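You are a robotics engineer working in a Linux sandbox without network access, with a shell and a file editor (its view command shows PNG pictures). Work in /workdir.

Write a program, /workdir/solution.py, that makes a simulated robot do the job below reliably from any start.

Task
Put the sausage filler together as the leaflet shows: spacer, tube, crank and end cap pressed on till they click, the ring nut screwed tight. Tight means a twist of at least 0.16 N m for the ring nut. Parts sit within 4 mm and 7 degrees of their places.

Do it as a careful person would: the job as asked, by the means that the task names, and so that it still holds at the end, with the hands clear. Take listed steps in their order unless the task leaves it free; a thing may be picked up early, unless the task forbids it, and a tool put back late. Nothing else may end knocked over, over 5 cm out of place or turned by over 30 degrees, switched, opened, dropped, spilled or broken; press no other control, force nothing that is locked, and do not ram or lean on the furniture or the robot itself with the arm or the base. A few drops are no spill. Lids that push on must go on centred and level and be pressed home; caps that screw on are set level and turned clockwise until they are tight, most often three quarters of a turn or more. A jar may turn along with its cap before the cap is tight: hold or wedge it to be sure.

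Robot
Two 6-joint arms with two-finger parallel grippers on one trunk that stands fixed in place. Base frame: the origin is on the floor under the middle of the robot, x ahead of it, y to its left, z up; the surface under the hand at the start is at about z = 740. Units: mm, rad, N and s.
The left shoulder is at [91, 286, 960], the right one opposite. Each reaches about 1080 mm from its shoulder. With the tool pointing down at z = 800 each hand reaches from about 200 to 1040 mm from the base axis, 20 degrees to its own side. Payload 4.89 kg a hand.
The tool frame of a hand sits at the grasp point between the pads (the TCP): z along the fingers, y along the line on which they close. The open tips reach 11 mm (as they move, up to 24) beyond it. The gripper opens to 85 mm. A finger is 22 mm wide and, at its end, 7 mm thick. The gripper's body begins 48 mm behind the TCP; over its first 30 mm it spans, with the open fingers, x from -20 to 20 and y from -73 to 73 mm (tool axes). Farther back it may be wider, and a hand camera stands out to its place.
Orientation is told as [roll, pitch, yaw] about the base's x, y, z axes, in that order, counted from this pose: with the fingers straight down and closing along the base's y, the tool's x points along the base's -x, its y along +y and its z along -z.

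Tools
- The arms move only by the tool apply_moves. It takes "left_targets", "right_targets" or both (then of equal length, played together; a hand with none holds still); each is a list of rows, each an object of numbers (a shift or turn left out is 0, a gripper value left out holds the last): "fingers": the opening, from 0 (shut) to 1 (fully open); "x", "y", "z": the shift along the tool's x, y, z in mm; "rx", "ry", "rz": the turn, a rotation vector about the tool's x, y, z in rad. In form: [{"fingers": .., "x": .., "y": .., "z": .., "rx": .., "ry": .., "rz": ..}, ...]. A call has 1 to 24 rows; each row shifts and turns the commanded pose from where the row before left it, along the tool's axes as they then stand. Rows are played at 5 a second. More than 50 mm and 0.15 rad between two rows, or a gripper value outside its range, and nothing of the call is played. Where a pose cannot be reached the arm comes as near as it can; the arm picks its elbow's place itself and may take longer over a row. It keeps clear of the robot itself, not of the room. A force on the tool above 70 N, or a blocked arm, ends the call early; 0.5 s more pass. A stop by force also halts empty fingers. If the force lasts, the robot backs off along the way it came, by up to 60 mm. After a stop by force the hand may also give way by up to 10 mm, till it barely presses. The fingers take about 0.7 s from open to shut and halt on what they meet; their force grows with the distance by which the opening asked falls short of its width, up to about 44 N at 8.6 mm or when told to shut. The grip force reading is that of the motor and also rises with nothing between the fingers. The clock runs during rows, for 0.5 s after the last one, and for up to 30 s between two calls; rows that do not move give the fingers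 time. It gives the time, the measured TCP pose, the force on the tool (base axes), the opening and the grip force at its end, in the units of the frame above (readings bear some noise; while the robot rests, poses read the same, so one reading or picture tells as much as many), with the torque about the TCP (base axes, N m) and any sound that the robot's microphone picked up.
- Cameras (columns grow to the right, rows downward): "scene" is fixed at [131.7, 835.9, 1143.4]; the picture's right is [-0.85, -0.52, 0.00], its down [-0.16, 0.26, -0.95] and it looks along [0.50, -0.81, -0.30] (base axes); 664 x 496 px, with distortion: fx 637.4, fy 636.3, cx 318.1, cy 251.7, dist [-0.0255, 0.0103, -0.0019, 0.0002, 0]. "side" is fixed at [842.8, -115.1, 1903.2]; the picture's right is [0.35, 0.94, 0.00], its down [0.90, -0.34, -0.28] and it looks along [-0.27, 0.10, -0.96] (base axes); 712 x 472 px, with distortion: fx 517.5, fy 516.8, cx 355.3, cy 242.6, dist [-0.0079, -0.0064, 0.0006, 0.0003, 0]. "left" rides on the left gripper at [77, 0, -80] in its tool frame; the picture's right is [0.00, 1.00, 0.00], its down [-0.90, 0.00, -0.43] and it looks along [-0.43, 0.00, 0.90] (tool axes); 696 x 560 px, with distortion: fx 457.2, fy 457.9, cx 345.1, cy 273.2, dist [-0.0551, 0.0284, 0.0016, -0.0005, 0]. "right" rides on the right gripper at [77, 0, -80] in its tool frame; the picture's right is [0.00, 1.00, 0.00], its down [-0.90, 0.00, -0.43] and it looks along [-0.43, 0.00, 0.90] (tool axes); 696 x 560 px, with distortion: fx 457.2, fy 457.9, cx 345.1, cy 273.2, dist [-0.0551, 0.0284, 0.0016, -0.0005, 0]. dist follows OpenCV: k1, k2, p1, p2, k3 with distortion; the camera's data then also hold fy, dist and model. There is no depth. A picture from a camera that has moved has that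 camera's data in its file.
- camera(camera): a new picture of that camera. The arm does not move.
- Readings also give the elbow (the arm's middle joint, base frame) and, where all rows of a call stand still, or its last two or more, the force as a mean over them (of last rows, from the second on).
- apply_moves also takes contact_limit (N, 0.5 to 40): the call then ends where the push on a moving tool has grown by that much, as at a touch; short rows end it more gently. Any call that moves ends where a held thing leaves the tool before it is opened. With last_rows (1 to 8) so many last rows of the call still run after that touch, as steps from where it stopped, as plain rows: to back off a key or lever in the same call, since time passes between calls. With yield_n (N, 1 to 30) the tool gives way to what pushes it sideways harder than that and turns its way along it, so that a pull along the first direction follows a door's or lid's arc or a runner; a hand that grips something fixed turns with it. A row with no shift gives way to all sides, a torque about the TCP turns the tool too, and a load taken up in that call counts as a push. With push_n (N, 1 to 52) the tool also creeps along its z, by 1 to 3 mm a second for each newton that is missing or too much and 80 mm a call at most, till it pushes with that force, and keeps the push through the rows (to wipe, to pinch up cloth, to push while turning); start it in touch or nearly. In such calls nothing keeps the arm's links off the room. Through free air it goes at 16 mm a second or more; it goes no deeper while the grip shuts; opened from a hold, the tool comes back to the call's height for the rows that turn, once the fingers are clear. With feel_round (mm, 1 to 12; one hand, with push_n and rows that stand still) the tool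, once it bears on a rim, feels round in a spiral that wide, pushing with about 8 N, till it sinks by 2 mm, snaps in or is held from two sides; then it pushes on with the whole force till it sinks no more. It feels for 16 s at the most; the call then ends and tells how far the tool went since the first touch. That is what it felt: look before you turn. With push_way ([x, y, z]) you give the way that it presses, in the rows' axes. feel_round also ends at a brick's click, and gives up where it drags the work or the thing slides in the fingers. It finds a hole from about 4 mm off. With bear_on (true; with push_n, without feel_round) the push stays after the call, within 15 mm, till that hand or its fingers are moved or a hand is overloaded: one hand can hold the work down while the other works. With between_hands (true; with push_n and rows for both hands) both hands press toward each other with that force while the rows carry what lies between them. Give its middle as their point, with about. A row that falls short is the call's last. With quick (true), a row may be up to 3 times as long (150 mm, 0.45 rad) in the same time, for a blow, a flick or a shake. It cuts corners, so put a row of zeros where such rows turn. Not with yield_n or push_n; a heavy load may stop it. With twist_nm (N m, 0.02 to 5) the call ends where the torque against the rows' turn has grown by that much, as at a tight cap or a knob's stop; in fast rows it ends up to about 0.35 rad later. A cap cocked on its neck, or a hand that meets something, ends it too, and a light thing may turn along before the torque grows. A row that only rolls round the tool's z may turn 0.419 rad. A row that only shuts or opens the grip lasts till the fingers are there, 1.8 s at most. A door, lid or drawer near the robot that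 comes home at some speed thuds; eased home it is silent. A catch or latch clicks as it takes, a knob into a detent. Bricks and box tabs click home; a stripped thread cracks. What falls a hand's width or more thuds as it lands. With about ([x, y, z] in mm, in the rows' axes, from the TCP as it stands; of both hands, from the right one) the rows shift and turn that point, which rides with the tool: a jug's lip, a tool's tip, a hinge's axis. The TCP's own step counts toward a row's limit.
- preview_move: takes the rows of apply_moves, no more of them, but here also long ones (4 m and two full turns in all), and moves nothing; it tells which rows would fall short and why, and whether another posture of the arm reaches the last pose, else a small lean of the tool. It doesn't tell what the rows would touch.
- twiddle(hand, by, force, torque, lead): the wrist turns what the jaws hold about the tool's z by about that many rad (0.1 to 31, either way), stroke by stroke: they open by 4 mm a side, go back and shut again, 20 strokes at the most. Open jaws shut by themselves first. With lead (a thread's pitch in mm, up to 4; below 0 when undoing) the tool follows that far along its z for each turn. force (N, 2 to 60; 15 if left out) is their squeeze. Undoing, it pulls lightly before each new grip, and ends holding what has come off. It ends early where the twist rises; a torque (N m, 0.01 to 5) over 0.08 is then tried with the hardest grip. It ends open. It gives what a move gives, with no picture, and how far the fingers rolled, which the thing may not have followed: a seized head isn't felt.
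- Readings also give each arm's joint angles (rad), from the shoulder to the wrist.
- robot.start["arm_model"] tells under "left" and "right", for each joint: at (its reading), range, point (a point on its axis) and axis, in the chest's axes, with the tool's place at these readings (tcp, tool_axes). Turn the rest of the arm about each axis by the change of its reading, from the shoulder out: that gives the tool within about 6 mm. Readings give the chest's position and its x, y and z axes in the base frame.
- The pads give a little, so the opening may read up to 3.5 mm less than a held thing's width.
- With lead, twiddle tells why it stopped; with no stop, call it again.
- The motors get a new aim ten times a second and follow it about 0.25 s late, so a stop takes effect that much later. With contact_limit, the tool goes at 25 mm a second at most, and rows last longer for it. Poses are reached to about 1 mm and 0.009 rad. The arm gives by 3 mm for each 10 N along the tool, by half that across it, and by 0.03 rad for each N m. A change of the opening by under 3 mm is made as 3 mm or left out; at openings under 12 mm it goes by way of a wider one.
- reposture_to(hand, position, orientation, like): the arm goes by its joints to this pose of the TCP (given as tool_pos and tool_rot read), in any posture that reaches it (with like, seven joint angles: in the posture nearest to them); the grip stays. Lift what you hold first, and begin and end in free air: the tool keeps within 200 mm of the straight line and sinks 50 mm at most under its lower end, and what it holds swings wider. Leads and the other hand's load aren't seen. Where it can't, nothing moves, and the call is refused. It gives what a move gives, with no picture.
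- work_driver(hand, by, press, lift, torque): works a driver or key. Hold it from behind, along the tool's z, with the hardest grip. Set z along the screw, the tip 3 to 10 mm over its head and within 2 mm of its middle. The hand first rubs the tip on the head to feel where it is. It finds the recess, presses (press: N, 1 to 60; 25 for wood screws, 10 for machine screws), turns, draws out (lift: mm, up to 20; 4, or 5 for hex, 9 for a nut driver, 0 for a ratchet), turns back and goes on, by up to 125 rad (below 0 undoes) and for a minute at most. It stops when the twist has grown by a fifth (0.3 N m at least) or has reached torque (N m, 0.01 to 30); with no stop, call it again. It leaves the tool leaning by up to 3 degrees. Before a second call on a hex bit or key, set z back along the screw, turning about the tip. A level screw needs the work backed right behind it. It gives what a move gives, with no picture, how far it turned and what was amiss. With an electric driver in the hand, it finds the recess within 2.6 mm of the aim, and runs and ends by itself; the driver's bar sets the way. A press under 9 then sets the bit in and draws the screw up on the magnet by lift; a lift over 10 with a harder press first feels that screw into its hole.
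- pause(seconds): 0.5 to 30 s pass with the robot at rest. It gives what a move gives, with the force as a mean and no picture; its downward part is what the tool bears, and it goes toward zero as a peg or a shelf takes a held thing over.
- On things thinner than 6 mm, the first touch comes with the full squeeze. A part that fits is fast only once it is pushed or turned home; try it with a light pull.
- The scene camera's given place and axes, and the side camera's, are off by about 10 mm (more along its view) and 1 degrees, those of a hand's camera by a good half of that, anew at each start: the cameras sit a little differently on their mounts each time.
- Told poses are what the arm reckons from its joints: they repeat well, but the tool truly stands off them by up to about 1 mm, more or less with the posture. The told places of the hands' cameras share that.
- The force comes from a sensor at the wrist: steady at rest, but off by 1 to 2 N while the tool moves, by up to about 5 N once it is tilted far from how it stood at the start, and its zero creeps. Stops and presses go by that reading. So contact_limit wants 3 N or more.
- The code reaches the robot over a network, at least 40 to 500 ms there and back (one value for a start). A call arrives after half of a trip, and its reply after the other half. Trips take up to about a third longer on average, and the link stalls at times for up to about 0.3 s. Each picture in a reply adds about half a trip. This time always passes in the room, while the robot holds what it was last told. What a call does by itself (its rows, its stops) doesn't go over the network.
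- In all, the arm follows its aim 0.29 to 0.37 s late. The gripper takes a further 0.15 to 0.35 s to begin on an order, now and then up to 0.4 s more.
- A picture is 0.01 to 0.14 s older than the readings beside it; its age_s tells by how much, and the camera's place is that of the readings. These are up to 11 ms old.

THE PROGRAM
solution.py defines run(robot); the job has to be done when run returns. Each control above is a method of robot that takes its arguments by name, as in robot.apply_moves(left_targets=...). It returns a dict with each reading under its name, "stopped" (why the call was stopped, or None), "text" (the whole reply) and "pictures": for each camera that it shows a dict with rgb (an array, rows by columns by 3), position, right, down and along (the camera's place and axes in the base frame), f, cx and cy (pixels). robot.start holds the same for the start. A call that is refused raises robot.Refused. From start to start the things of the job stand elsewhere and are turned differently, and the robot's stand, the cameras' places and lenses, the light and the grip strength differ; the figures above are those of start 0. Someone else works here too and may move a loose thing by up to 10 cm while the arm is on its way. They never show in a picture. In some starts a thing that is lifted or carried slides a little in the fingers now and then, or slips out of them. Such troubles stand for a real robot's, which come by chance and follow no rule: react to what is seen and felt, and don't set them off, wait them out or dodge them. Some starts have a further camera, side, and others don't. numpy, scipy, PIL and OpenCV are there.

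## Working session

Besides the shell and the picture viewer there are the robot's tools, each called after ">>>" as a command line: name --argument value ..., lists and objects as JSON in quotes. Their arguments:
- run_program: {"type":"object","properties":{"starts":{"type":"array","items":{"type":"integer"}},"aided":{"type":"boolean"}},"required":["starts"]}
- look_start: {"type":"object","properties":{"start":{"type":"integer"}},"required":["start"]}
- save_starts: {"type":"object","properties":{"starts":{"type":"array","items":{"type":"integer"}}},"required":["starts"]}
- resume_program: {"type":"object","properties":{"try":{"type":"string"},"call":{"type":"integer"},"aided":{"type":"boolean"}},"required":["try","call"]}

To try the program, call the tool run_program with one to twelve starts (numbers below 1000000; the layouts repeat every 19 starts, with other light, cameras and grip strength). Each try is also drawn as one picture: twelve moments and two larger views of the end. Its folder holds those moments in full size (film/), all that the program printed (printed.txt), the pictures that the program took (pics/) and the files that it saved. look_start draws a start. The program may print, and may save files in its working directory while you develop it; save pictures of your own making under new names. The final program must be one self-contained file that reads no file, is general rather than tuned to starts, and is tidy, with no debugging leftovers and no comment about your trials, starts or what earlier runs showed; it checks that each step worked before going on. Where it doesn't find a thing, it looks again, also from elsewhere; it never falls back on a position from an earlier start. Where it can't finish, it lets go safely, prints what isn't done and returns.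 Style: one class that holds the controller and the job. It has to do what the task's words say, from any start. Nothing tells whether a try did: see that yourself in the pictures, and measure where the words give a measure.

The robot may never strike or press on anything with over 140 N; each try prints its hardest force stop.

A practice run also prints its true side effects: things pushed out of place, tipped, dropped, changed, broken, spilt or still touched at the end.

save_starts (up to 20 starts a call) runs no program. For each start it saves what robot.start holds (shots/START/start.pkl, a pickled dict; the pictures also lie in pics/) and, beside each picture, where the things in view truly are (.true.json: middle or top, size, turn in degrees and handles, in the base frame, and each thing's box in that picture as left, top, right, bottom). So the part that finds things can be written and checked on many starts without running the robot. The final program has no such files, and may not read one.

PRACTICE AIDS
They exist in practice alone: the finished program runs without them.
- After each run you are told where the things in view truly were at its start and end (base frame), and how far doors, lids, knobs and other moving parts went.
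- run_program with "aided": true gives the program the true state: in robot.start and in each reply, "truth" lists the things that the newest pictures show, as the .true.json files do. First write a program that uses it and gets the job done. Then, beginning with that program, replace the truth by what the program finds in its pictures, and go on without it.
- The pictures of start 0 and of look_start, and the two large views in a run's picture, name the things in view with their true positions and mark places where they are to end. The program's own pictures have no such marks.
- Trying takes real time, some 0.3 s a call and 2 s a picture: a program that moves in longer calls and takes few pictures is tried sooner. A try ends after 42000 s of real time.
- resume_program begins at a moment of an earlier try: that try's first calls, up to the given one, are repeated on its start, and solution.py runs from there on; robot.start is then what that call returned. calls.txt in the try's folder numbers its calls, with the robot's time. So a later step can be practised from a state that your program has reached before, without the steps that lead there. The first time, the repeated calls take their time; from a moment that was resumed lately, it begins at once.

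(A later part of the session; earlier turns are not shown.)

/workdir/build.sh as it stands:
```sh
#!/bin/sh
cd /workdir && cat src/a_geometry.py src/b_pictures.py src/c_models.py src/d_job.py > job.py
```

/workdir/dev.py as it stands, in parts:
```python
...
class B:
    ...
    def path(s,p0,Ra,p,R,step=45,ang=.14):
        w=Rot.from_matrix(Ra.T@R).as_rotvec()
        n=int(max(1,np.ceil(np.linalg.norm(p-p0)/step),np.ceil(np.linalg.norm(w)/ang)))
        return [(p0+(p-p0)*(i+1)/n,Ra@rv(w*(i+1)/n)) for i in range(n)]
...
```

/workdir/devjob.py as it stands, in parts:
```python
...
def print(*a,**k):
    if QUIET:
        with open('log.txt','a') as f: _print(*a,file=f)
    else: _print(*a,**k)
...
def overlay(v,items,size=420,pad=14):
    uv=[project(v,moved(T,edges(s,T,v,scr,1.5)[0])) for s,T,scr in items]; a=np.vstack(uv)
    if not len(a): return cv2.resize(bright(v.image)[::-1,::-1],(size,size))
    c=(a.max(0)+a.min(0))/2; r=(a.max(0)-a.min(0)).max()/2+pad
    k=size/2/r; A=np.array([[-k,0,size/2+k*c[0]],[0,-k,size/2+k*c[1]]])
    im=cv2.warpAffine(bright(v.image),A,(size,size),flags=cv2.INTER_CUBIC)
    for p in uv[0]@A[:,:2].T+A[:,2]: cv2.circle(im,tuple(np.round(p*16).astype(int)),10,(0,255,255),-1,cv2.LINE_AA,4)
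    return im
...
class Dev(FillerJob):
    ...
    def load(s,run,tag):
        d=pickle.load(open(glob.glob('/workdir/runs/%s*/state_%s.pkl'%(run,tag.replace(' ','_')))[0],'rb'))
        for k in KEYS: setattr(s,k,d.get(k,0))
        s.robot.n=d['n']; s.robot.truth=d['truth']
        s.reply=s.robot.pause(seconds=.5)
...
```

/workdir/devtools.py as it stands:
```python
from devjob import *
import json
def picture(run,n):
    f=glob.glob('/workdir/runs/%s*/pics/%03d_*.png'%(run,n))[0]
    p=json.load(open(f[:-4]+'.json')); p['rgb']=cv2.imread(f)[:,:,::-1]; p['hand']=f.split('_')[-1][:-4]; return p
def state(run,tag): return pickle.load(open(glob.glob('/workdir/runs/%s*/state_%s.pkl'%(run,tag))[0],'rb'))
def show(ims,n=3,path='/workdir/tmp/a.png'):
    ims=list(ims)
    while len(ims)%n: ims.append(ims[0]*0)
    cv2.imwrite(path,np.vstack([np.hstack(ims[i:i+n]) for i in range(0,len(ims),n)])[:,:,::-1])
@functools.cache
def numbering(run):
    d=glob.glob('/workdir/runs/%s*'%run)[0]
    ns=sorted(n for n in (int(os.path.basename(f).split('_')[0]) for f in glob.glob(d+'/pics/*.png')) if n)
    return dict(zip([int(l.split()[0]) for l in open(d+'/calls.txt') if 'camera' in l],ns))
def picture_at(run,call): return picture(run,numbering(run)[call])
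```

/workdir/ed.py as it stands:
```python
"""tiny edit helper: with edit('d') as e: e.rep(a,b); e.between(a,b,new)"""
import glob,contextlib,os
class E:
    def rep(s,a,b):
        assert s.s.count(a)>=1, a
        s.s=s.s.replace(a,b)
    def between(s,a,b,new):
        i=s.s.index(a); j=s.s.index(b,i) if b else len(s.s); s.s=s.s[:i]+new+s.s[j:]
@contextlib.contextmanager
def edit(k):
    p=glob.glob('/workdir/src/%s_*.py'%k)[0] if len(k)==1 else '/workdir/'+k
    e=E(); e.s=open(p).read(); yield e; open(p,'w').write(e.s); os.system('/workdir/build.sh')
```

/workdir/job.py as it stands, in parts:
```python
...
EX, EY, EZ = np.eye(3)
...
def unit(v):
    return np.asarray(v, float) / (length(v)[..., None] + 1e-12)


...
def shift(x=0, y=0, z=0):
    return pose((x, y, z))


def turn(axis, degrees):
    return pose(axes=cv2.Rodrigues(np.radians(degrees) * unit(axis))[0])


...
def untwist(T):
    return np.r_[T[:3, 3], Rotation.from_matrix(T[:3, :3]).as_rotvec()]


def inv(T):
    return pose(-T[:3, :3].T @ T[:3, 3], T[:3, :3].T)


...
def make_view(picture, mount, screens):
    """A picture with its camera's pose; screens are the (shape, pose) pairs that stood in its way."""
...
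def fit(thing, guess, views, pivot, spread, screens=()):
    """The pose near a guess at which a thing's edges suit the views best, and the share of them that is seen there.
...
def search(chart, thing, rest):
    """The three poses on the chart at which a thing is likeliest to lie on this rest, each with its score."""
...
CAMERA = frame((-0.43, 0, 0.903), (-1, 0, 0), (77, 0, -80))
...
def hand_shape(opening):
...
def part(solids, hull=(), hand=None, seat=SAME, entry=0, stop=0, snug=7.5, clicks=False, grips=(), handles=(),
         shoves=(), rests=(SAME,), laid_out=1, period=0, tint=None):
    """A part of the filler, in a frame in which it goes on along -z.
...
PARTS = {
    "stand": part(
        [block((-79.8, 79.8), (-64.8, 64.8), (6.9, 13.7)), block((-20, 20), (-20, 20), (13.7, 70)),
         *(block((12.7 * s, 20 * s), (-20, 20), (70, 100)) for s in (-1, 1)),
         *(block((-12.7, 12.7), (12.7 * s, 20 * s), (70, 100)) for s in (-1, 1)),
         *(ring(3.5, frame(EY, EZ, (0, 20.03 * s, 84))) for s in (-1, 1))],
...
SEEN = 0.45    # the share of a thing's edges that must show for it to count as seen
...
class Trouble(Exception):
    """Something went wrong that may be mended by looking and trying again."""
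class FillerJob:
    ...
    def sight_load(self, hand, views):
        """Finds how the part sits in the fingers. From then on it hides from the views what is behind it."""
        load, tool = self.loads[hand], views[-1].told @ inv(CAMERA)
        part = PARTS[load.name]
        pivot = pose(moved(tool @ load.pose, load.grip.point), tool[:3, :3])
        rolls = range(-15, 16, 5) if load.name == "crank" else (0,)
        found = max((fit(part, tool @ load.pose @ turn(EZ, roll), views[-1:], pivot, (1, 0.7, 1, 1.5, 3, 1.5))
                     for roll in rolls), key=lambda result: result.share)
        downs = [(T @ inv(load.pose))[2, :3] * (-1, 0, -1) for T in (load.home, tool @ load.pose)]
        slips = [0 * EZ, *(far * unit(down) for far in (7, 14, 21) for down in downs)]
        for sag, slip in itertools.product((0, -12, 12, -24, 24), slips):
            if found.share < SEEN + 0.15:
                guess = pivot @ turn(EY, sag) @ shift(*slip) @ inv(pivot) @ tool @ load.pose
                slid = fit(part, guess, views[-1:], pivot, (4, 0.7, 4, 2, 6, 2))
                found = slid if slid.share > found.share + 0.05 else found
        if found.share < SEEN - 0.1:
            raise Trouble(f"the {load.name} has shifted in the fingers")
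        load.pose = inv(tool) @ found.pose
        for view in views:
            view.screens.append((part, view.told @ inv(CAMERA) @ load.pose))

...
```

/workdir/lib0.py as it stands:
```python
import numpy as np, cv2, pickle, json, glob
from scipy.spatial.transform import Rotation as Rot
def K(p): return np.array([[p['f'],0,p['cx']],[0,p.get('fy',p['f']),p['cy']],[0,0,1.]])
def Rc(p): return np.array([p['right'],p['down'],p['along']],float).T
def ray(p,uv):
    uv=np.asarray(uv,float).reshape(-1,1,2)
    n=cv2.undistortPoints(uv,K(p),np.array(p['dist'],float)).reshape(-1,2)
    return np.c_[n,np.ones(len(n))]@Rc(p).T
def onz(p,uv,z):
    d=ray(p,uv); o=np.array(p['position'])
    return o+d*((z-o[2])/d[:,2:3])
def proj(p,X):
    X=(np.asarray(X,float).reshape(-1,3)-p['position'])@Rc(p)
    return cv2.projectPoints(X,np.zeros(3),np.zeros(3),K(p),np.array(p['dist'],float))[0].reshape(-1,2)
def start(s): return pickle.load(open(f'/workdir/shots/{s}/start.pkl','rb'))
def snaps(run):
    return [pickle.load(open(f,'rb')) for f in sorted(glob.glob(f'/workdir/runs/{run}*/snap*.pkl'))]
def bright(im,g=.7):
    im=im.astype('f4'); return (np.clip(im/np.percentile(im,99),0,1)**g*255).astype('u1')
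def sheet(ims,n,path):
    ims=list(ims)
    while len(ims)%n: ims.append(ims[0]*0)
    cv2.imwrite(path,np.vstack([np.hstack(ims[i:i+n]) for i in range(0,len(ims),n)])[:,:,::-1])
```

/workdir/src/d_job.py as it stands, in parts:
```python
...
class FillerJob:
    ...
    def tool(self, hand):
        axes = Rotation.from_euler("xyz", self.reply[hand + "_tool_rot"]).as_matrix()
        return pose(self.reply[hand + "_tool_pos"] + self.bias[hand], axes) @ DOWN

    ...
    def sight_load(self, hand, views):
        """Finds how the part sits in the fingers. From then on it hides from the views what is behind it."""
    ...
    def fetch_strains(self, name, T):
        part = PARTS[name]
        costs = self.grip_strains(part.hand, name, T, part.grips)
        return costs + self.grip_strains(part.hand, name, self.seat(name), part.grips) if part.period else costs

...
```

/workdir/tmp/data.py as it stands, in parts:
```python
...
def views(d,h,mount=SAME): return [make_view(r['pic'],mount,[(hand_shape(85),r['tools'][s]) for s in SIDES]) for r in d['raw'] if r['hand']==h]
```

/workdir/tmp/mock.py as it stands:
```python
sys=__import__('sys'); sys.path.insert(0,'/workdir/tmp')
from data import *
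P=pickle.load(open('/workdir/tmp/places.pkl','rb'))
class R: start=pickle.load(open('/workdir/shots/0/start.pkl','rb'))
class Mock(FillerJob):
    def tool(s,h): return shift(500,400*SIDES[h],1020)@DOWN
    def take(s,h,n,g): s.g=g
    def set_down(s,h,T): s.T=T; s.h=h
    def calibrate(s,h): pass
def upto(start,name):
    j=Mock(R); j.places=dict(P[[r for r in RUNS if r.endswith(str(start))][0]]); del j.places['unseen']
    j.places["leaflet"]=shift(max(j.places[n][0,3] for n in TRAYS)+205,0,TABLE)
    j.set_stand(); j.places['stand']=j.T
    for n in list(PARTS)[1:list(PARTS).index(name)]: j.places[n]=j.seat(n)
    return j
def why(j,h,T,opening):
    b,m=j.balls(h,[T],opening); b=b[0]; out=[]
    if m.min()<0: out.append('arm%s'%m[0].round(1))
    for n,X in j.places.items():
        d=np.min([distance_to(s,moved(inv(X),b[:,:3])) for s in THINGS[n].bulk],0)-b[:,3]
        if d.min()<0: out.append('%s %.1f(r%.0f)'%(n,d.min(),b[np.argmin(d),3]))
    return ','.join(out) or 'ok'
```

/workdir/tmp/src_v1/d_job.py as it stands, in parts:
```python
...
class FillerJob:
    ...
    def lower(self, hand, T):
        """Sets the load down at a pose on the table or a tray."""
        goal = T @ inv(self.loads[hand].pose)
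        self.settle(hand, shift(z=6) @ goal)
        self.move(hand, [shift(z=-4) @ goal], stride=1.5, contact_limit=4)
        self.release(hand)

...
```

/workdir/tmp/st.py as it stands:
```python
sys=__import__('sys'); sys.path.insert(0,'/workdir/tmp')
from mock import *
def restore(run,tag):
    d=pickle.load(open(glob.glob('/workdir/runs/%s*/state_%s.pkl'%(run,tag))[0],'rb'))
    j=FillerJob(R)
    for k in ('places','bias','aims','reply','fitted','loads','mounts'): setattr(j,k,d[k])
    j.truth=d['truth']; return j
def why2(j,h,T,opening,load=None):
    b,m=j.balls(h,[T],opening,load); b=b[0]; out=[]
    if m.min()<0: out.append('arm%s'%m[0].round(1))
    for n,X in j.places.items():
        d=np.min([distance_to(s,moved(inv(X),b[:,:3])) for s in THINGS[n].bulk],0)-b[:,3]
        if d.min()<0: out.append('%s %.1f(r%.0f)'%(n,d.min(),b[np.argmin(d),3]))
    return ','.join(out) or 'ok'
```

```bash
cd /workdir && cat > tmp/t12.py <<'EOF'
sys=__import__('sys'); sys.path.insert(0,'/workdir/tmp')
from st import *
from devtools import *
import devjob; job.fit=devjob._fit
run='058_start86'; j=restore(run,'set_stand'); T=j.places['barrel']; p=PARTS['barrel']
g=p.grips[np.argmin(j.fetch_strains('barrel',T))]; ims=[]
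for c in (129,159,188,216,242):
    v=make_view(picture_at(run,c),j.mounts['right'],[]); tool=v.told@inv(CAMERA); v.screens=[(hand_shape(40),tool)]
    j.loads={'right':Data(name='barrel',grip=g,pose=inv(g.tool),home=T,offers=0)}; t0=time.time()
    try: j.sight_load('right',[v])
    except Trouble as t: print(t)
    L=j.loads['right'].pose; v.screens=v.screens[:1]
    f=fit(p,tool@L,[v],tool,(.3,.3,.3,.3,.3,.3)); d=untwist(L@g.tool)
    print(c,'%.2f'%f.share,d[:3],np.degrees(d[3:]),'%.0fs'%(time.time()-t0)); ims.append(overlay(v,[(p,tool@L,[])],330))
show(ims,5)
EOF
./py tmp/t12.py
```

```text
129 0.80 [-20.04   0.02  18.35] [ 0.07  1.29 -0.17] 1s
159 0.66 [-9.42  0.23  5.83] [-0.53 -0.93 -0.35] 0s
188 0.63 [-10.16   0.46   5.13] [-0.1  -1.11 -1.9 ] 0s
216 0.64 [-10.19   0.47   5.21] [ 0.3  -0.95 -2.1 ] 0s
242 0.66 [-9.78  0.59  4.71] [-1.24 -0.92 -2.02] 0s
```

View /workdir/tmp/a.png

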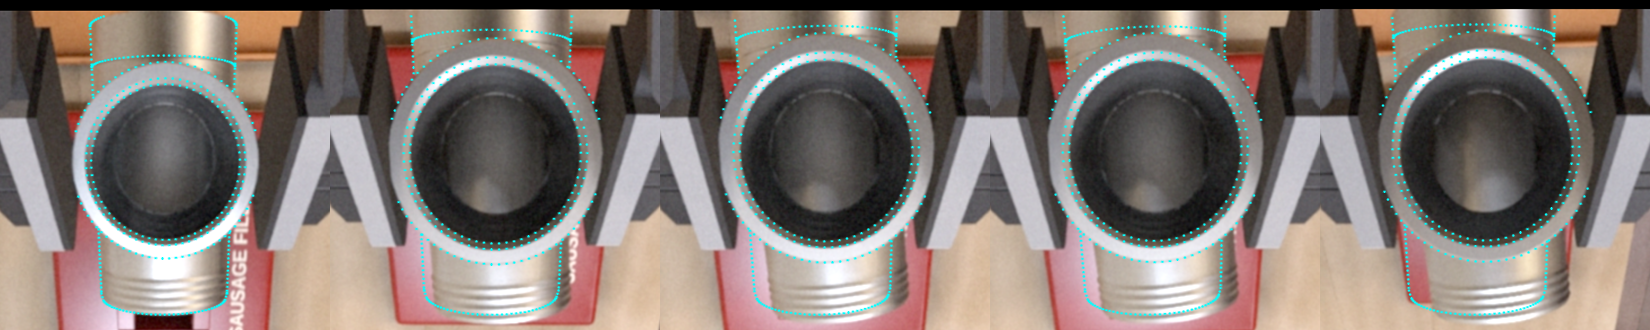

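```bash
cd /workdir && cat > tmp/e1.py <<'EOF'
from ed import *
with edit('d') as e:
    e.between('        rolls = range(-15, 16, 5) if load.name','        if found.share < SEEN - 0.1:\n            raise Trouble(f"the {load.name} has shifted','''
        def near(T):
            return max((fit(part, T @ turn(EZ, roll), views[-1:], pivot, (1, 0.7, 1, 1.5, 3, 1.5))
                        for roll in (range(-15, 16, 5) if part.period else (0,))), key=lambda result: result.share)

        found = near(tool @ load.pose)
        downs = [(T @ inv(load.pose))[2, :3] * (-1, 0, -1) for T in (load.home, tool @ load.pose)]
        slips = [0 * EZ, *(far * unit(down) for far in (8, 16, 24) for down in downs)]
        for sag, slip in itertools.product((0, -12, 12, -24, 24), slips):
            if found.share < SEEN + 0.15:
                guess = pivot @ turn(EY, sag) @ shift(*slip) @ inv(pivot) @ tool @ load.pose
                slid = fit(part, guess, views[-1:], pivot, (4, 0.7, 4, 2, 6, 2))
                found = near(slid.pose) if slid.share > found.share + 0.05 else found
''')
EOF
./py tmp/e1.py; awk 'length>120' job.py; ./py tmp/t12.py
```

```text
129 0.80 [-20.25   0.02  18.52] [ 0.09  1.32 -0.18] 3s
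159 0.78 [-9.36  0.32  6.56] [ 2.46  1.93 -1.59] 2s
188 0.79 [-10.28   0.56   6.04] [ 4.49  1.65 -3.92] 2s
216 0.69 [-10.31   0.64   5.36] [ 4.58 -0.89 -4.19] 2s
242 0.77 [-9.98  0.56  5.88] [ 4.65  2.02 -4.22] 2s
```

>>> run_program --starts '[86,84,87,88,89,90,91,92]' --aided true

```text
start 86: the program ran to its end; ended at 1289 s after 512 calls; force stops 0; side effects: none; picture: runs/059_start86/film.png
truly, at the start (base frame, mm): filler stand middle [748.0, 111.0, 790.0], turned -134.0 degrees; filler barrel middle [843.0, -140.0, 807.0], turned -91.0 degrees; lock pin middle [668.0, 377.0, 763.0], turned -92.0 degrees; feed auger middle [867.0, 422.0, 767.0], turned -2.0 degrees; thrust collar middle [776.0, -119.0, 749.0], turned 143.0 degrees; feed hopper middle [854.0, -374.0, 764.0], turned 8.0 degrees; meat pusher middle [746.0, -380.0, 785.0], turned 117.0 degrees; star spacer middle [748.0, 549.0, 753.0], turned -48.0 degrees; sausage tube middle [793.0, 356.0, 761.0], turned -122.0 degrees; ring nut middle [657.0, 434.0, 759.0], turned 6.0 degrees; hand crank middle [599.0, -268.0, 756.0], turned -64.0 degrees; end cap middle [607.0, -142.0, 753.0], turned 40.0 degrees; green tray middle [763.0, 434.0, 754.0], turned -92.0 degrees; orange tray middle [751.0, -193.0, 755.0], turned -92.0 degrees
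truly, at the end (base frame, mm): filler stand middle [660.0, 54.0, 790.0], turned -89.0 degrees; filler barrel middle [661.0, 49.0, 875.0], turned -88.0 degrees; lock pin middle [653.0, 53.0, 823.0], turned -91.0 degrees; feed auger middle [662.0, 35.0, 867.0], turned 1.0 degrees; thrust collar middle [662.0, -1.0, 866.0], turned 1.0 degrees; feed hopper middle [661.0, 45.0, 944.0], turned 12.0 degrees; meat pusher middle [660.0, 46.0, 943.0], turned 148.0 degrees; star spacer middle [661.0, 96.0, 868.0], turned -179.0 degrees; sausage tube middle [660.0, 134.0, 868.0], turned -179.0 degrees; ring nut middle [661.0, 96.0, 868.0], turned -179.0 degrees; hand crank middle [663.0, -36.0, 831.0], turned 1.0 degrees; end cap middle [662.0, -29.0, 867.0], turned -179.0 degrees; green tray middle [763.0, 434.0, 754.0], turned -92.0 degrees; orange tray middle [751.0, -193.0, 755.0], turned -92.0 degrees
Trouble: the tube is not where it was.
The filler is put together.

start 84: the program ran to its end; ended at 1198 s after 477 calls; force stops 0; side effects: none; picture: runs/059_start84/film.png
truly, at the start (base frame, mm): filler stand middle [673.0, -73.0, 790.0], turned -164.0 degrees; filler barrel middle [797.0, -324.0, 807.0], turned -87.0 degrees; lock pin middle [605.0, 164.0, 763.0], turned -93.0 degrees; feed auger middle [805.0, 206.0, 767.0], turned -3.0 degrees; thrust collar middle [572.0, -363.0, 749.0], turned -102.0 degrees; feed hopper middle [796.0, -463.0, 768.0], turned -162.0 degrees; meat pusher middle [686.0, -462.0, 789.0], turned 125.0 degrees; star spacer middle [687.0, 289.0, 752.0], turned -37.0 degrees; sausage tube middle [703.0, 155.0, 782.0], turned -93.0 degrees; ring nut middle [575.0, 291.0, 759.0], turned -175.0 degrees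; hand crank middle [683.0, -359.0, 774.0], turned -89.0 degrees; end cap middle [647.0, -562.0, 749.0], turned 48.0 degrees; green tray middle [701.0, 220.0, 754.0], turned -93.0 degrees; orange tray middle [708.0, -382.0, 755.0], turned -89.0 degrees
truly, at the end (base frame, mm): filler stand middle [660.0, -30.0, 790.0], turned -89.0 degrees; filler barrel middle [660.0, -35.0, 875.0], turned -87.0 degrees; lock pin middle [652.0, -31.0, 823.0], turned -89.0 degrees; feed auger middle [661.0, -50.0, 867.0], turned 1.0 degrees; thrust collar middle [661.0, -85.0, 866.0], turned -179.0 degrees; feed hopper middle [661.0, -39.0, 944.0], turned -107.0 degrees; meat pusher middle [661.0, -39.0, 943.0], turned 175.0 degrees; star spacer middle [660.0, 12.0, 868.0], turned -179.0 degrees; sausage tube middle [660.0, 50.0, 868.0], turned 1.0 degrees; ring nut middle [660.0, 12.0, 868.0], turned 1.0 degrees; hand crank middle [662.0, -121.0, 831.0], turned 1.0 degrees; end cap middle [662.0, -114.0, 867.0], turned -180.0 degrees; orange tray middle [708.0, -382.0, 755.0], turned -89.0 degrees; green tray middle [701.0, 220.0, 754.0], turned -93.0 degrees
Trouble: the thrust collar is not where it was.
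The filler is put together.

start 87: the program ran to its end; ended at 1116 s after 508 calls; force stops 0; side effects: none; picture: runs/059_start87/film.png
truly, at the start (base frame, mm): filler stand middle [690.0, 88.0, 790.0], turned 110.0 degrees; filler barrel middle [797.0, -149.0, 807.0], turned -89.0 degrees; lock pin middle [610.0, 324.0, 763.0], turned -85.0 degrees; feed auger middle [802.0, 394.0, 767.0], turned 5.0 degrees; thrust collar middle [562.0, -290.0, 749.0], turned -141.0 degrees; feed hopper middle [726.0, -269.0, 768.0], turned 163.0 degrees; meat pusher middle [613.0, -355.0, 785.0], turned 145.0 degrees; star spacer middle [722.0, 430.0, 752.0], turned -27.0 degrees; sausage tube middle [729.0, 334.0, 761.0], turned -98.0 degrees; ring nut middle [620.0, 417.0, 759.0], turned -60.0 degrees; hand crank middle [592.0, -111.0, 756.0], turned -178.0 degrees; end cap middle [578.0, -241.0, 753.0], turned 88.0 degrees; green tray middle [697.0, 393.0, 754.0], turned -85.0 degrees; orange tray middle [707.0, -205.0, 755.0], turned -90.0 degrees; napkin middle [924.0, 676.0, 765.0], its own corners [[962.0, 721.0, 741.0], [801.0, 693.0, 748.0], [955.0, 606.0, 776.0], [1046.0, 631.0, 742.0]], 21% lying open
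truly, at the end (base frame, mm): filler stand middle [659.0, 43.0, 790.0], turned -90.0 degrees; filler barrel middle [659.0, 38.0, 875.0], turned -87.0 degrees; lock pin middle [651.0, 42.0, 823.0], turned -91.0 degrees; feed auger middle [660.0, 24.0, 867.0], turned 0.0 degrees; thrust collar middle [660.0, -12.0, 866.0], turned 0.0 degrees; feed hopper middle [659.0, 34.0, 944.0], turned 180.0 degrees; meat pusher middle [660.0, 34.0, 943.0], turned 175.0 degrees; star spacer middle [659.0, 85.0, 868.0], turned -180.0 degrees; sausage tube middle [659.0, 123.0, 868.0], turned -180.0 degrees; ring nut middle [659.0, 85.0, 868.0], turned -180.0 degrees; hand crank middle [663.0, -48.0, 831.0], turned 1.0 degrees; end cap middle [660.0, -41.0, 867.0], turned -180.0 degrees; green tray middle [697.0, 393.0, 754.0], turned -85.0 degrees; orange tray middle [707.0, -205.0, 755.0], turned -90.0 degrees
Trouble: the tube is not where it was.
The filler is put together.

start 88: the program ran to its end; ended at 1152 s after 470 calls; force stops 0; side effects: none; picture: runs/059_start88/film.png
truly, at the start (base frame, mm): filler stand middle [659.0, -23.0, 790.0], turned 43.0 degrees; filler barrel middle [796.0, -226.0, 807.0], turned -88.0 degrees; lock pin middle [599.0, 230.0, 763.0], turned -91.0 degrees; feed auger middle [798.0, 276.0, 767.0], turned -1.0 degrees; thrust collar middle [567.0, -367.0, 749.0], turned 143.0 degrees; feed hopper middle [804.0, -464.0, 764.0], turned 56.0 degrees; meat pusher middle [674.0, -371.0, 789.0], turned 172.0 degrees; star spacer middle [710.0, 320.0, 752.0], turned 79.0 degrees; sausage tube middle [697.0, 222.0, 782.0], turned -91.0 degrees; ring nut middle [693.0, 478.0, 755.0], turned -142.0 degrees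; hand crank middle [648.0, -285.0, 756.0], turned 27.0 degrees; end cap middle [674.0, -452.0, 749.0], turned -129.0 degrees; orange tray middle [706.0, -284.0, 755.0], turned -89.0 degrees; green tray middle [693.0, 287.0, 754.0], turned -91.0 degrees
truly, at the end (base frame, mm): filler stand middle [659.0, 0.0, 790.0], turned -90.0 degrees; filler barrel middle [660.0, -5.0, 875.0], turned -88.0 degrees; lock pin middle [652.0, -1.0, 823.0], turned -90.0 degrees; feed auger middle [660.0, -19.0, 867.0], turned 0.0 degrees; thrust collar middle [660.0, -55.0, 866.0], turned 180.0 degrees; feed hopper middle [660.0, -9.0, 944.0], turned 90.0 degrees; meat pusher middle [661.0, -9.0, 943.0], turned -160.0 degrees; star spacer middle [660.0, 42.0, 868.0], turned 180.0 degrees; sausage tube middle [660.0, 80.0, 868.0], turned 0.0 degrees; ring nut middle [660.0, 42.0, 868.0], turned 0.0 degrees; hand crank middle [660.0, -91.0, 831.0], turned 3.0 degrees; end cap middle [660.0, -84.0, 867.0], turned 0.0 degrees; green tray middle [693.0, 287.0, 754.0], turned -91.0 degrees; orange tray middle [706.0, -284.0, 755.0], turned -89.0 degrees
The filler is put together.

start 89: the program ran to its end; ended at 1065 s after 483 calls; force stops 0; side effects: none; picture: runs/059_start89/film.png
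truly, at the start (base frame, mm): filler stand middle [550.0, -39.0, 790.0], turned -100.0 degrees; filler barrel middle [747.0, -249.0, 807.0], turned -89.0 degrees; lock pin middle [541.0, 282.0, 763.0], turned -92.0 degrees; feed auger middle [740.0, 326.0, 767.0], turned -2.0 degrees; thrust collar middle [580.0, -392.0, 749.0], turned -93.0 degrees; feed hopper middle [736.0, -470.0, 764.0], turned 179.0 degrees; meat pusher middle [587.0, -485.0, 785.0], turned 98.0 degrees; star spacer middle [635.0, 373.0, 752.0], turned 0.0 degrees; sausage tube middle [661.0, 307.0, 761.0], turned 74.0 degrees; ring nut middle [546.0, 366.0, 759.0], turned 134.0 degrees; hand crank middle [658.0, -224.0, 756.0], turned 96.0 degrees; end cap middle [602.0, -268.0, 753.0], turned -52.0 degrees; green tray middle [636.0, 339.0, 754.0], turned -92.0 degrees; orange tray middle [657.0, -305.0, 755.0], turned -90.0 degrees
truly, at the end (base frame, mm): filler stand middle [661.0, 0.0, 790.0], turned -90.0 degrees; filler barrel middle [661.0, -5.0, 875.0], turned -88.0 degrees; lock pin middle [653.0, -1.0, 823.0], turned -89.0 degrees; feed auger middle [662.0, -19.0, 867.0], turned 0.0 degrees; thrust collar middle [662.0, -55.0, 866.0], turned 0.0 degrees; feed hopper middle [661.0, -9.0, 944.0], turned -150.0 degrees; meat pusher middle [662.0, -9.0, 943.0], turned 149.0 degrees; star spacer middle [661.0, 42.0, 868.0], turned -180.0 degrees; sausage tube middle [661.0, 80.0, 868.0], turned -180.0 degrees; ring nut middle [661.0, 42.0, 868.0], turned 0.0 degrees; hand crank middle [663.0, -91.0, 831.0], turned 1.0 degrees; end cap middle [662.0, -84.0, 867.0], turned -180.0 degrees; green tray middle [636.0, 339.0, 754.0], turned -92.0 degrees; orange tray middle [657.0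, -305.0, 755.0], turned -90.0 degrees
The filler is put together.

start 90: the program ran to its end; ended at 1058 s after 454 calls; force stops 0; side effects: none; picture: runs/059_start90/film.png
truly, at the start (base frame, mm): filler stand middle [765.0, 4.0, 790.0], turned -109.0 degrees; filler barrel middle [832.0, -218.0, 807.0], turned -82.0 degrees; lock pin middle [662.0, 268.0, 763.0], turned -83.0 degrees; feed auger middle [853.0, 341.0, 767.0], turned 7.0 degrees; thrust collar middle [754.0, -384.0, 749.0], turned 4.0 degrees; feed hopper middle [840.0, -486.0, 764.0], turned -165.0 degrees; meat pusher middle [736.0, -455.0, 785.0], turned -94.0 degrees; star spacer middle [723.0, 436.0, 752.0], turned 38.0 degrees; sausage tube middle [830.0, 444.0, 764.0], turned 106.0 degrees; ring nut middle [620.0, 349.0, 759.0], turned 176.0 degrees; hand crank middle [721.0, -263.0, 774.0], turned -83.0 degrees; end cap middle [606.0, -357.0, 753.0], turned -77.0 degrees; green tray middle [748.0, 338.0, 754.0], turned -83.0 degrees; orange tray middle [749.0, -284.0, 755.0], turned -83.0 degrees
truly, at the end (base frame, mm): filler stand middle [660.0, 2.0, 790.0], turned -89.0 degrees; filler barrel middle [661.0, -3.0, 875.0], turned -86.0 degrees; lock pin middle [652.0, 1.0, 823.0], turned -89.0 degrees; feed auger middle [661.0, -17.0, 867.0], turned 1.0 degrees; thrust collar middle [662.0, -53.0, 866.0], turned 1.0 degrees; feed hopper middle [662.0, -7.0, 944.0], turned -150.0 degrees; meat pusher middle [661.0, -8.0, 943.0], turned -57.0 degrees; star spacer middle [660.0, 44.0, 868.0], turned -179.0 degrees; sausage tube middle [660.0, 82.0, 868.0], turned -179.0 degrees; ring nut middle [660.0, 44.0, 868.0], turned 1.0 degrees; hand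 crank middle [664.0, -88.0, 831.0], turned 1.0 degrees; end cap middle [662.0, -81.0, 867.0], turned 1.0 degrees; green tray middle [748.0, 338.0, 754.0], turned -83.0 degrees; orange tray middle [749.0, -284.0, 755.0], turned -83.0 degrees
The filler is put together.

start 91: the program ran to its end; ended at 1155 s after 533 calls; force stops 0; side effects: none; picture: runs/059_start91/film.png
truly, at the start (base frame, mm): filler stand middle [651.0, 34.0, 790.0], turned -78.0 degrees; filler barrel middle [782.0, -187.0, 807.0], turned -88.0 degrees; lock pin middle [599.0, 332.0, 763.0], turned -93.0 degrees; feed auger middle [799.0, 373.0, 767.0], turned -3.0 degrees; thrust collar middle [635.0, -403.0, 745.0], turned 6.0 degrees; feed hopper middle [789.0, -311.0, 768.0], turned -89.0 degrees; meat pusher middle [582.0, -292.0, 789.0], turned -14.0 degrees; star spacer middle [772.0, 488.0, 752.0], turned -12.0 degrees; sausage tube middle [711.0, 337.0, 761.0], turned -111.0 degrees; ring nut middle [608.0, 419.0, 759.0], turned 168.0 degrees; hand crank middle [603.0, -168.0, 756.0], turned -165.0 degrees; end cap middle [588.0, -427.0, 749.0], turned 174.0 degrees; orange tray middle [693.0, -245.0, 755.0], turned -89.0 degrees; green tray middle [695.0, 387.0, 754.0], turned -93.0 degrees; sausage filler leaflet middle [1002.0, -54.0, 873.0], turned -88.0 degrees
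truly, at the end (base frame, mm): filler stand middle [659.0, 6.0, 790.0], turned -90.0 degrees; filler barrel middle [659.0, 2.0, 875.0], turned -97.0 degrees; lock pin middle [651.0, 5.0, 823.0], turned -89.0 degrees; feed auger middle [659.0, -12.0, 867.0], turned 0.0 degrees; thrust collar middle [659.0, -48.0, 866.0], turned -180.0 degrees; feed hopper middle [659.0, -2.0, 944.0], turned -95.0 degrees; meat pusher middle [659.0, -3.0, 943.0], turned 6.0 degrees; star spacer middle [658.0, 48.0, 868.0], turned -180.0 degrees; sausage tube middle [658.0, 87.0, 868.0], turned -180.0 degrees; ring nut middle [658.0, 49.0, 868.0], turned 0.0 degrees; hand crank middle [653.0, -83.0, 832.0], turned -180.0 degrees; end cap middle [659.0, -76.0, 867.0], turned 0.0 degrees; green tray middle [695.0, 387.0, 754.0], turned -93.0 degrees; orange tray middle [693.0, -245.0, 755.0], turned -89.0 degrees
Trouble: the hopper has slipped out of the fingers.
Trouble: the hopper has slipped out of the fingers.
The filler is put together.

start 92: the program ran to its end; ended at 1281 s after 494 calls; force stops 0; side effects: none; picture: runs/059_start92/film.png
truly, at the start (base frame, mm): filler stand middle [669.0, -18.0, 790.0], turned -9.0 degrees; filler barrel middle [773.0, -274.0, 807.0], turned -88.0 degrees; lock pin middle [617.0, 180.0, 763.0], turned -91.0 degrees; feed auger middle [815.0, 228.0, 767.0], turned -1.0 degrees; thrust collar middle [616.0, -349.0, 749.0], turned -78.0 degrees; feed hopper middle [740.0, -538.0, 764.0], turned -91.0 degrees; meat pusher middle [594.0, -445.0, 789.0], turned 87.0 degrees; star spacer middle [698.0, 428.0, 748.0], turned 35.0 degrees; sausage tube middle [757.0, 234.0, 761.0], turned -88.0 degrees; ring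 nut middle [657.0, 294.0, 759.0], turned -82.0 degrees; hand crank middle [550.0, -278.0, 756.0], turned -76.0 degrees; end cap middle [718.0, -313.0, 753.0], turned 142.0 degrees; green tray middle [711.0, 239.0, 754.0], turned -91.0 degrees; orange tray middle [684.0, -332.0, 755.0], turned -89.0 degrees
truly, at the end (base frame, mm): filler stand middle [661.0, -11.0, 790.0], turned -90.0 degrees; filler barrel middle [662.0, -16.0, 875.0], turned -89.0 degrees; lock pin middle [653.0, -12.0, 823.0], turned -89.0 degrees; feed auger middle [661.0, -31.0, 867.0], turned 0.0 degrees; thrust collar middle [661.0, -67.0, 866.0], turned 1.0 degrees; feed hopper middle [661.0, -20.0, 944.0], turned -51.0 degrees; meat pusher middle [661.0, -21.0, 943.0], turned 130.0 degrees; star spacer middle [662.0, 31.0, 868.0], turned 180.0 degrees; sausage tube middle [662.0, 69.0, 868.0], turned 0.0 degrees; ring nut middle [662.0, 31.0, 868.0], turned 180.0 degrees; hand crank middle [664.0, -102.0, 831.0], turned 0.0 degrees; end cap middle [661.0, -95.0, 867.0], turned 0.0 degrees; orange tray middle [684.0, -332.0, 755.0], turned -89.0 degrees; green tray middle [711.0, 239.0, 754.0], turned -91.0 degrees
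Trouble: the tube is not where it was.
The filler is put together.
```

```bash
cd /workdir; mkdir -p tmp/src_v3 && cp src/*.py tmp/src_v3/; python brief.py 058 059 | cut -c1-330; cat > tmp/events.py <<'EOF'
"""Per run: sounds, contacts per slide, force stops, hardest forces."""
import glob,re,sys
for f in sorted(sum((glob.glob('/workdir/runs/%s*/log.txt'%p) for p in sys.argv[1:]),[])):
    L=open(f).read().split('\n'); cur=''; out={}; 
    for l in L:
        m=re.match(r'#\d+ t\d+ (\w+) ?(.*)',l)
        if m:
            act=m[1]
            if act=='PUT_ON': cur=m[2].split()[-1][:3]; out.setdefault(cur,'')
        elif cur:
            h=re.search(r"'heard': '(.*?)'",l)
            if h and ' r ' in l[:22] or h and act not in('SQUEEZE',): 
                lim=re.search(r"contact_limit': (\d+)",l); F=re.search(r'F \[(.*?)\]',l)
                out[cur]+=' %s@%s'%(h[1].replace(', ','+'),lim[1] if lim else '%.0f'%abs(float(F[1].split(',')[1])) if act=='SQUEEZE' else act.lower())
            if act=='SLIDE' and 'CONTACT' in l: out[cur]+='.'
            if 'left the tool' in l: out[cur]+=' LEFT'
            if 'out of reach' in l: out[cur]+=' REACH'
    print(f.split('/')[-2].replace('_start','/'),' '.join(k+':'+v.strip() for k,v in out.items() if v.strip() not in('','.')))
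EOF
python tmp/events.py 053 058 059
```

```text
058_start66 lay The filler is put together.
058_start77 lay The filler is put together.
058_start78 lay The filler is put together.
058_start79 lay The filler is put together.
058_start80 tube is not where it was. <2x #1 0.87(686,324,761 t101) true [686,324,761] t101> The filler is put together.
058_start81 tube is not where it was. <2x #1 0.86(689,195,761 t101) true [690,195,761] t101> lay The filler is put together.
058_start84 barrel is not where it was. <found> barrel is not where it was. <found> barrel is not where it was. <found> barrel is not where it was. <found> barrel is not where it was. <found> barrel is not where it was. Not done: end cap, hopper, pusher.
058_start86 barrel has slipped out of fingers. <2x #1 0.61(844,-141,808 t0) true [843,-140,807] t90> barrel does not go on. x5 Not done: barrel, lock pin, auger, spacer, tube, ring nut, thrust collar, crank, end cap, hopper, pusher.
059_start84 thrust collar is not where it was. <2x #1 0.78(614,-440,750 t180) true [613,-441,749] t0> The filler is put together.
059_start86 tube is not where it was. <2x #1 0.84(809,343,761 t101) true [808,343,761] t101> lay x2 The filler is put together.
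059_start87 tube is not where it was. <2x #1 0.74(743,331,761 t101) true [743,331,761] t101> lay x2 The filler is put together.
059_start88 lay The filler is put together.
059_start89 lay x2 The filler is put together.
059_start90 The filler is put together.
059_start91 lay hopper has slipped out of fingers. <2x #1 0.80(740,-334,768 t0) true [741,-334,768] t0> hopper has slipped out of fingers. <2x #3 0.79(685,-269,768 t0) true [686,-270,768] t0> The filler is put together.
059_start92 tube is not where it was. <2x #1 0.83(737,230,761 t101) true [737,231,761] t101> lay The filler is put together.
053/63 spa:. snap@touch snap@touch tub:.. snap@touch snap@touch nut:... cra:. snap@16 cap:. snap@24
053/64 spa:... snap@touch snap@touch tub:.. snap@touch snap@touch cra:. snap@24 cap:. snap@24
053/66 spa:. snap@touch snap@touch LEFT tub:. snap@touch snap@touch
053/75 spa:. snap@touch snap@touch tub:.. snap@touch snap@touch cra:. snap@24 cap:. snap@16
053/76 spa:. snap@touch snap@touch tub:. snap@touch snap@touch nut:.. cra:. snap@24 cap:. snap@24 hop:LEFT.
053/82 bar:............. spa:....................... snap@touch snap@touch tub:..... snap@touch snap@touch nut:.. cra:. snap@24 cap:. snap@16
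058/66 spa:. snap@touch snap@touch LEFT LEFT tub:.. snap@touch snap@touch nut:.... cra:. snap@16 cap:. snap@16
058/77 spa:. snap@touch snap@touch tub:. snap@touch snap@touch cra:. snap@24 cap:. snap@24
058/78 spa:. snap@touch snap@touch tub:. snap@touch snap@touch nut:.. cra:. snap@24 cap:. snap@16
058/79 bar:.. spa:. snap@touch snap@touch LEFT tub:. snap@touch snap@touch nut:.... cra:. snap@16 cap:. snap@16 hop:..
058/80 spa:. snap@touch snap@touch tub:. snap@touch snap@touch cra:. snap@24 cap:..... snap@24
058/81 spa:. snap@touch snap@touch tub:. snap@touch snap@touch nut:.... cra:. snap@24 cap:. snap@24
058/84 spa:. snap@touch snap@touch LEFT LEFT tub:. snap@touch snap@touch cra:. snap@16
058/86 bar:LEFT..................................................
059/84 spa:. snap@touch snap@touch LEFT LEFT tub:. snap@touch snap@touch cra:. snap@16 cap:.. snap@16
059/86 bar:.... spa:. snap@touch snap@touch LEFT tub:.. snap@touch snap@touch nut:.. cra:. snap@16 cap:. snap@24
059/87 spa:. snap@touch snap@touch tub:. snap@touch snap@touch nut:... cra:. snap@16 cap:. snap@24
059/88 spa:.. snap@touch snap@touch tub:. snap@touch snap@touch nut:.. cra:. snap@16 cap:. snap@24
059/89 spa:. snap@touch snap@touch tub:. snap@touch snap@touch nut:... cra:. snap@24 cap:. snap@24
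059/90 spa:. snap@touch snap@touch LEFT tub:. snap@touch snap@touch cra:. snap@16 cap:. snap@16
059/91 spa:. snap@touch snap@touch LEFT tub:... snap@touch snap@touch nut:..... cra:. snap@24 cap:. snap@16 hop:LEFT LEFT.
059/92 spa:. snap@touch snap@touch LEFT LEFT tub:.. snap@touch snap@touch nut:.. cra:. snap@24 cap:. snap@16
```

```bash
cd /workdir && cat > tmp/roll.py <<'EOF'
import glob,pickle,sys,re
sys.path.insert(0,'/workdir')
for d in sorted(sum((glob.glob('/workdir/runs/%s*'%p) for p in sys.argv[1:]),[])):
    o=[]
    for tag in ('crank','end_cap','pusher'):
        try: t=pickle.load(open(d+'/state_%s.pkl'%tag,'rb'))['truth']; o.append('%+d'%(t['crank']['centre'][0]-t['thrust collar']['centre'][0]))
        except Exception as e: o.append('?')
    L=open(d+'/log.txt').read()
    m=re.findall(r"#\d+ t\S+ l \d+ \{'push_n': 50.*? \[(.*?)\] F \[(.*?)\]",L)
    print(d.split('/')[-1][1:].replace('_start','/'),*o,end=' | ')
EOF
./py tmp/roll.py 049 053 058 059; python - <<'EOF'
import json,glob
t=json.load(open(glob.glob('/workdir/shots/0/pics/*scene*.true.json')[0])) if glob.glob('/workdir/shots/0/pics/*scene*.true.json') else None
print([x for x in (t if isinstance(t,list) else t.get('things',t)) if 'crank' in str(x)][:1])
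EOF
```

```text
49/59 +1 -2 -2 | 49/64 ? ? ? | 49/66 ? ? ? | 49/69 +1 +2 +2 | 49/70 -1 +74 ? | 49/71 +3 -2 -2 | 49/72 +1 +2 +2 | 49/73 +1 -9 -9 | 49/74 +1 -1 -1 | 49/75 ? ? ? | 49/82 ? ? ? | 53/63 -6 -7 -6 | 53/64 +1 -8 -8 | 53/66 ? ? ? | 53/75 +1 +0 +0 | 53/76 +1 +2 +2 | 53/82 -1 -8 -7 | 58/66 +1 +0 +0 | 58/77 +0 +0 +0 | 58/78 +1 +1 +1 | 58/79 +0 -5 -5 | 58/80 +2 -9 -9 | 58/81 +2 +1 +2 | 58/84 +4 +4 ? | 58/86 ? ? ? | 59/84 +2 +1 +1 | 59/86 +2 +1 +1 | 59/87 +2 +3 +3 | 59/88 +0 +0 +0 | 59/89 +2 +1 +1 | 59/90 +2 +2 +2 | 59/91 +0 -7 -6 | 59/92 +2 +3 +3 | [{'name': 'hand crank', 'centre': [640.0, -211.0, 756.0], 'size': [96.0, 24.0, 60.0], 'yaw': 166.0, 'tilt': 86, 'foot_top_z': [739.0, 772.0], 'box': [361, 251, 403, 276]}]
```

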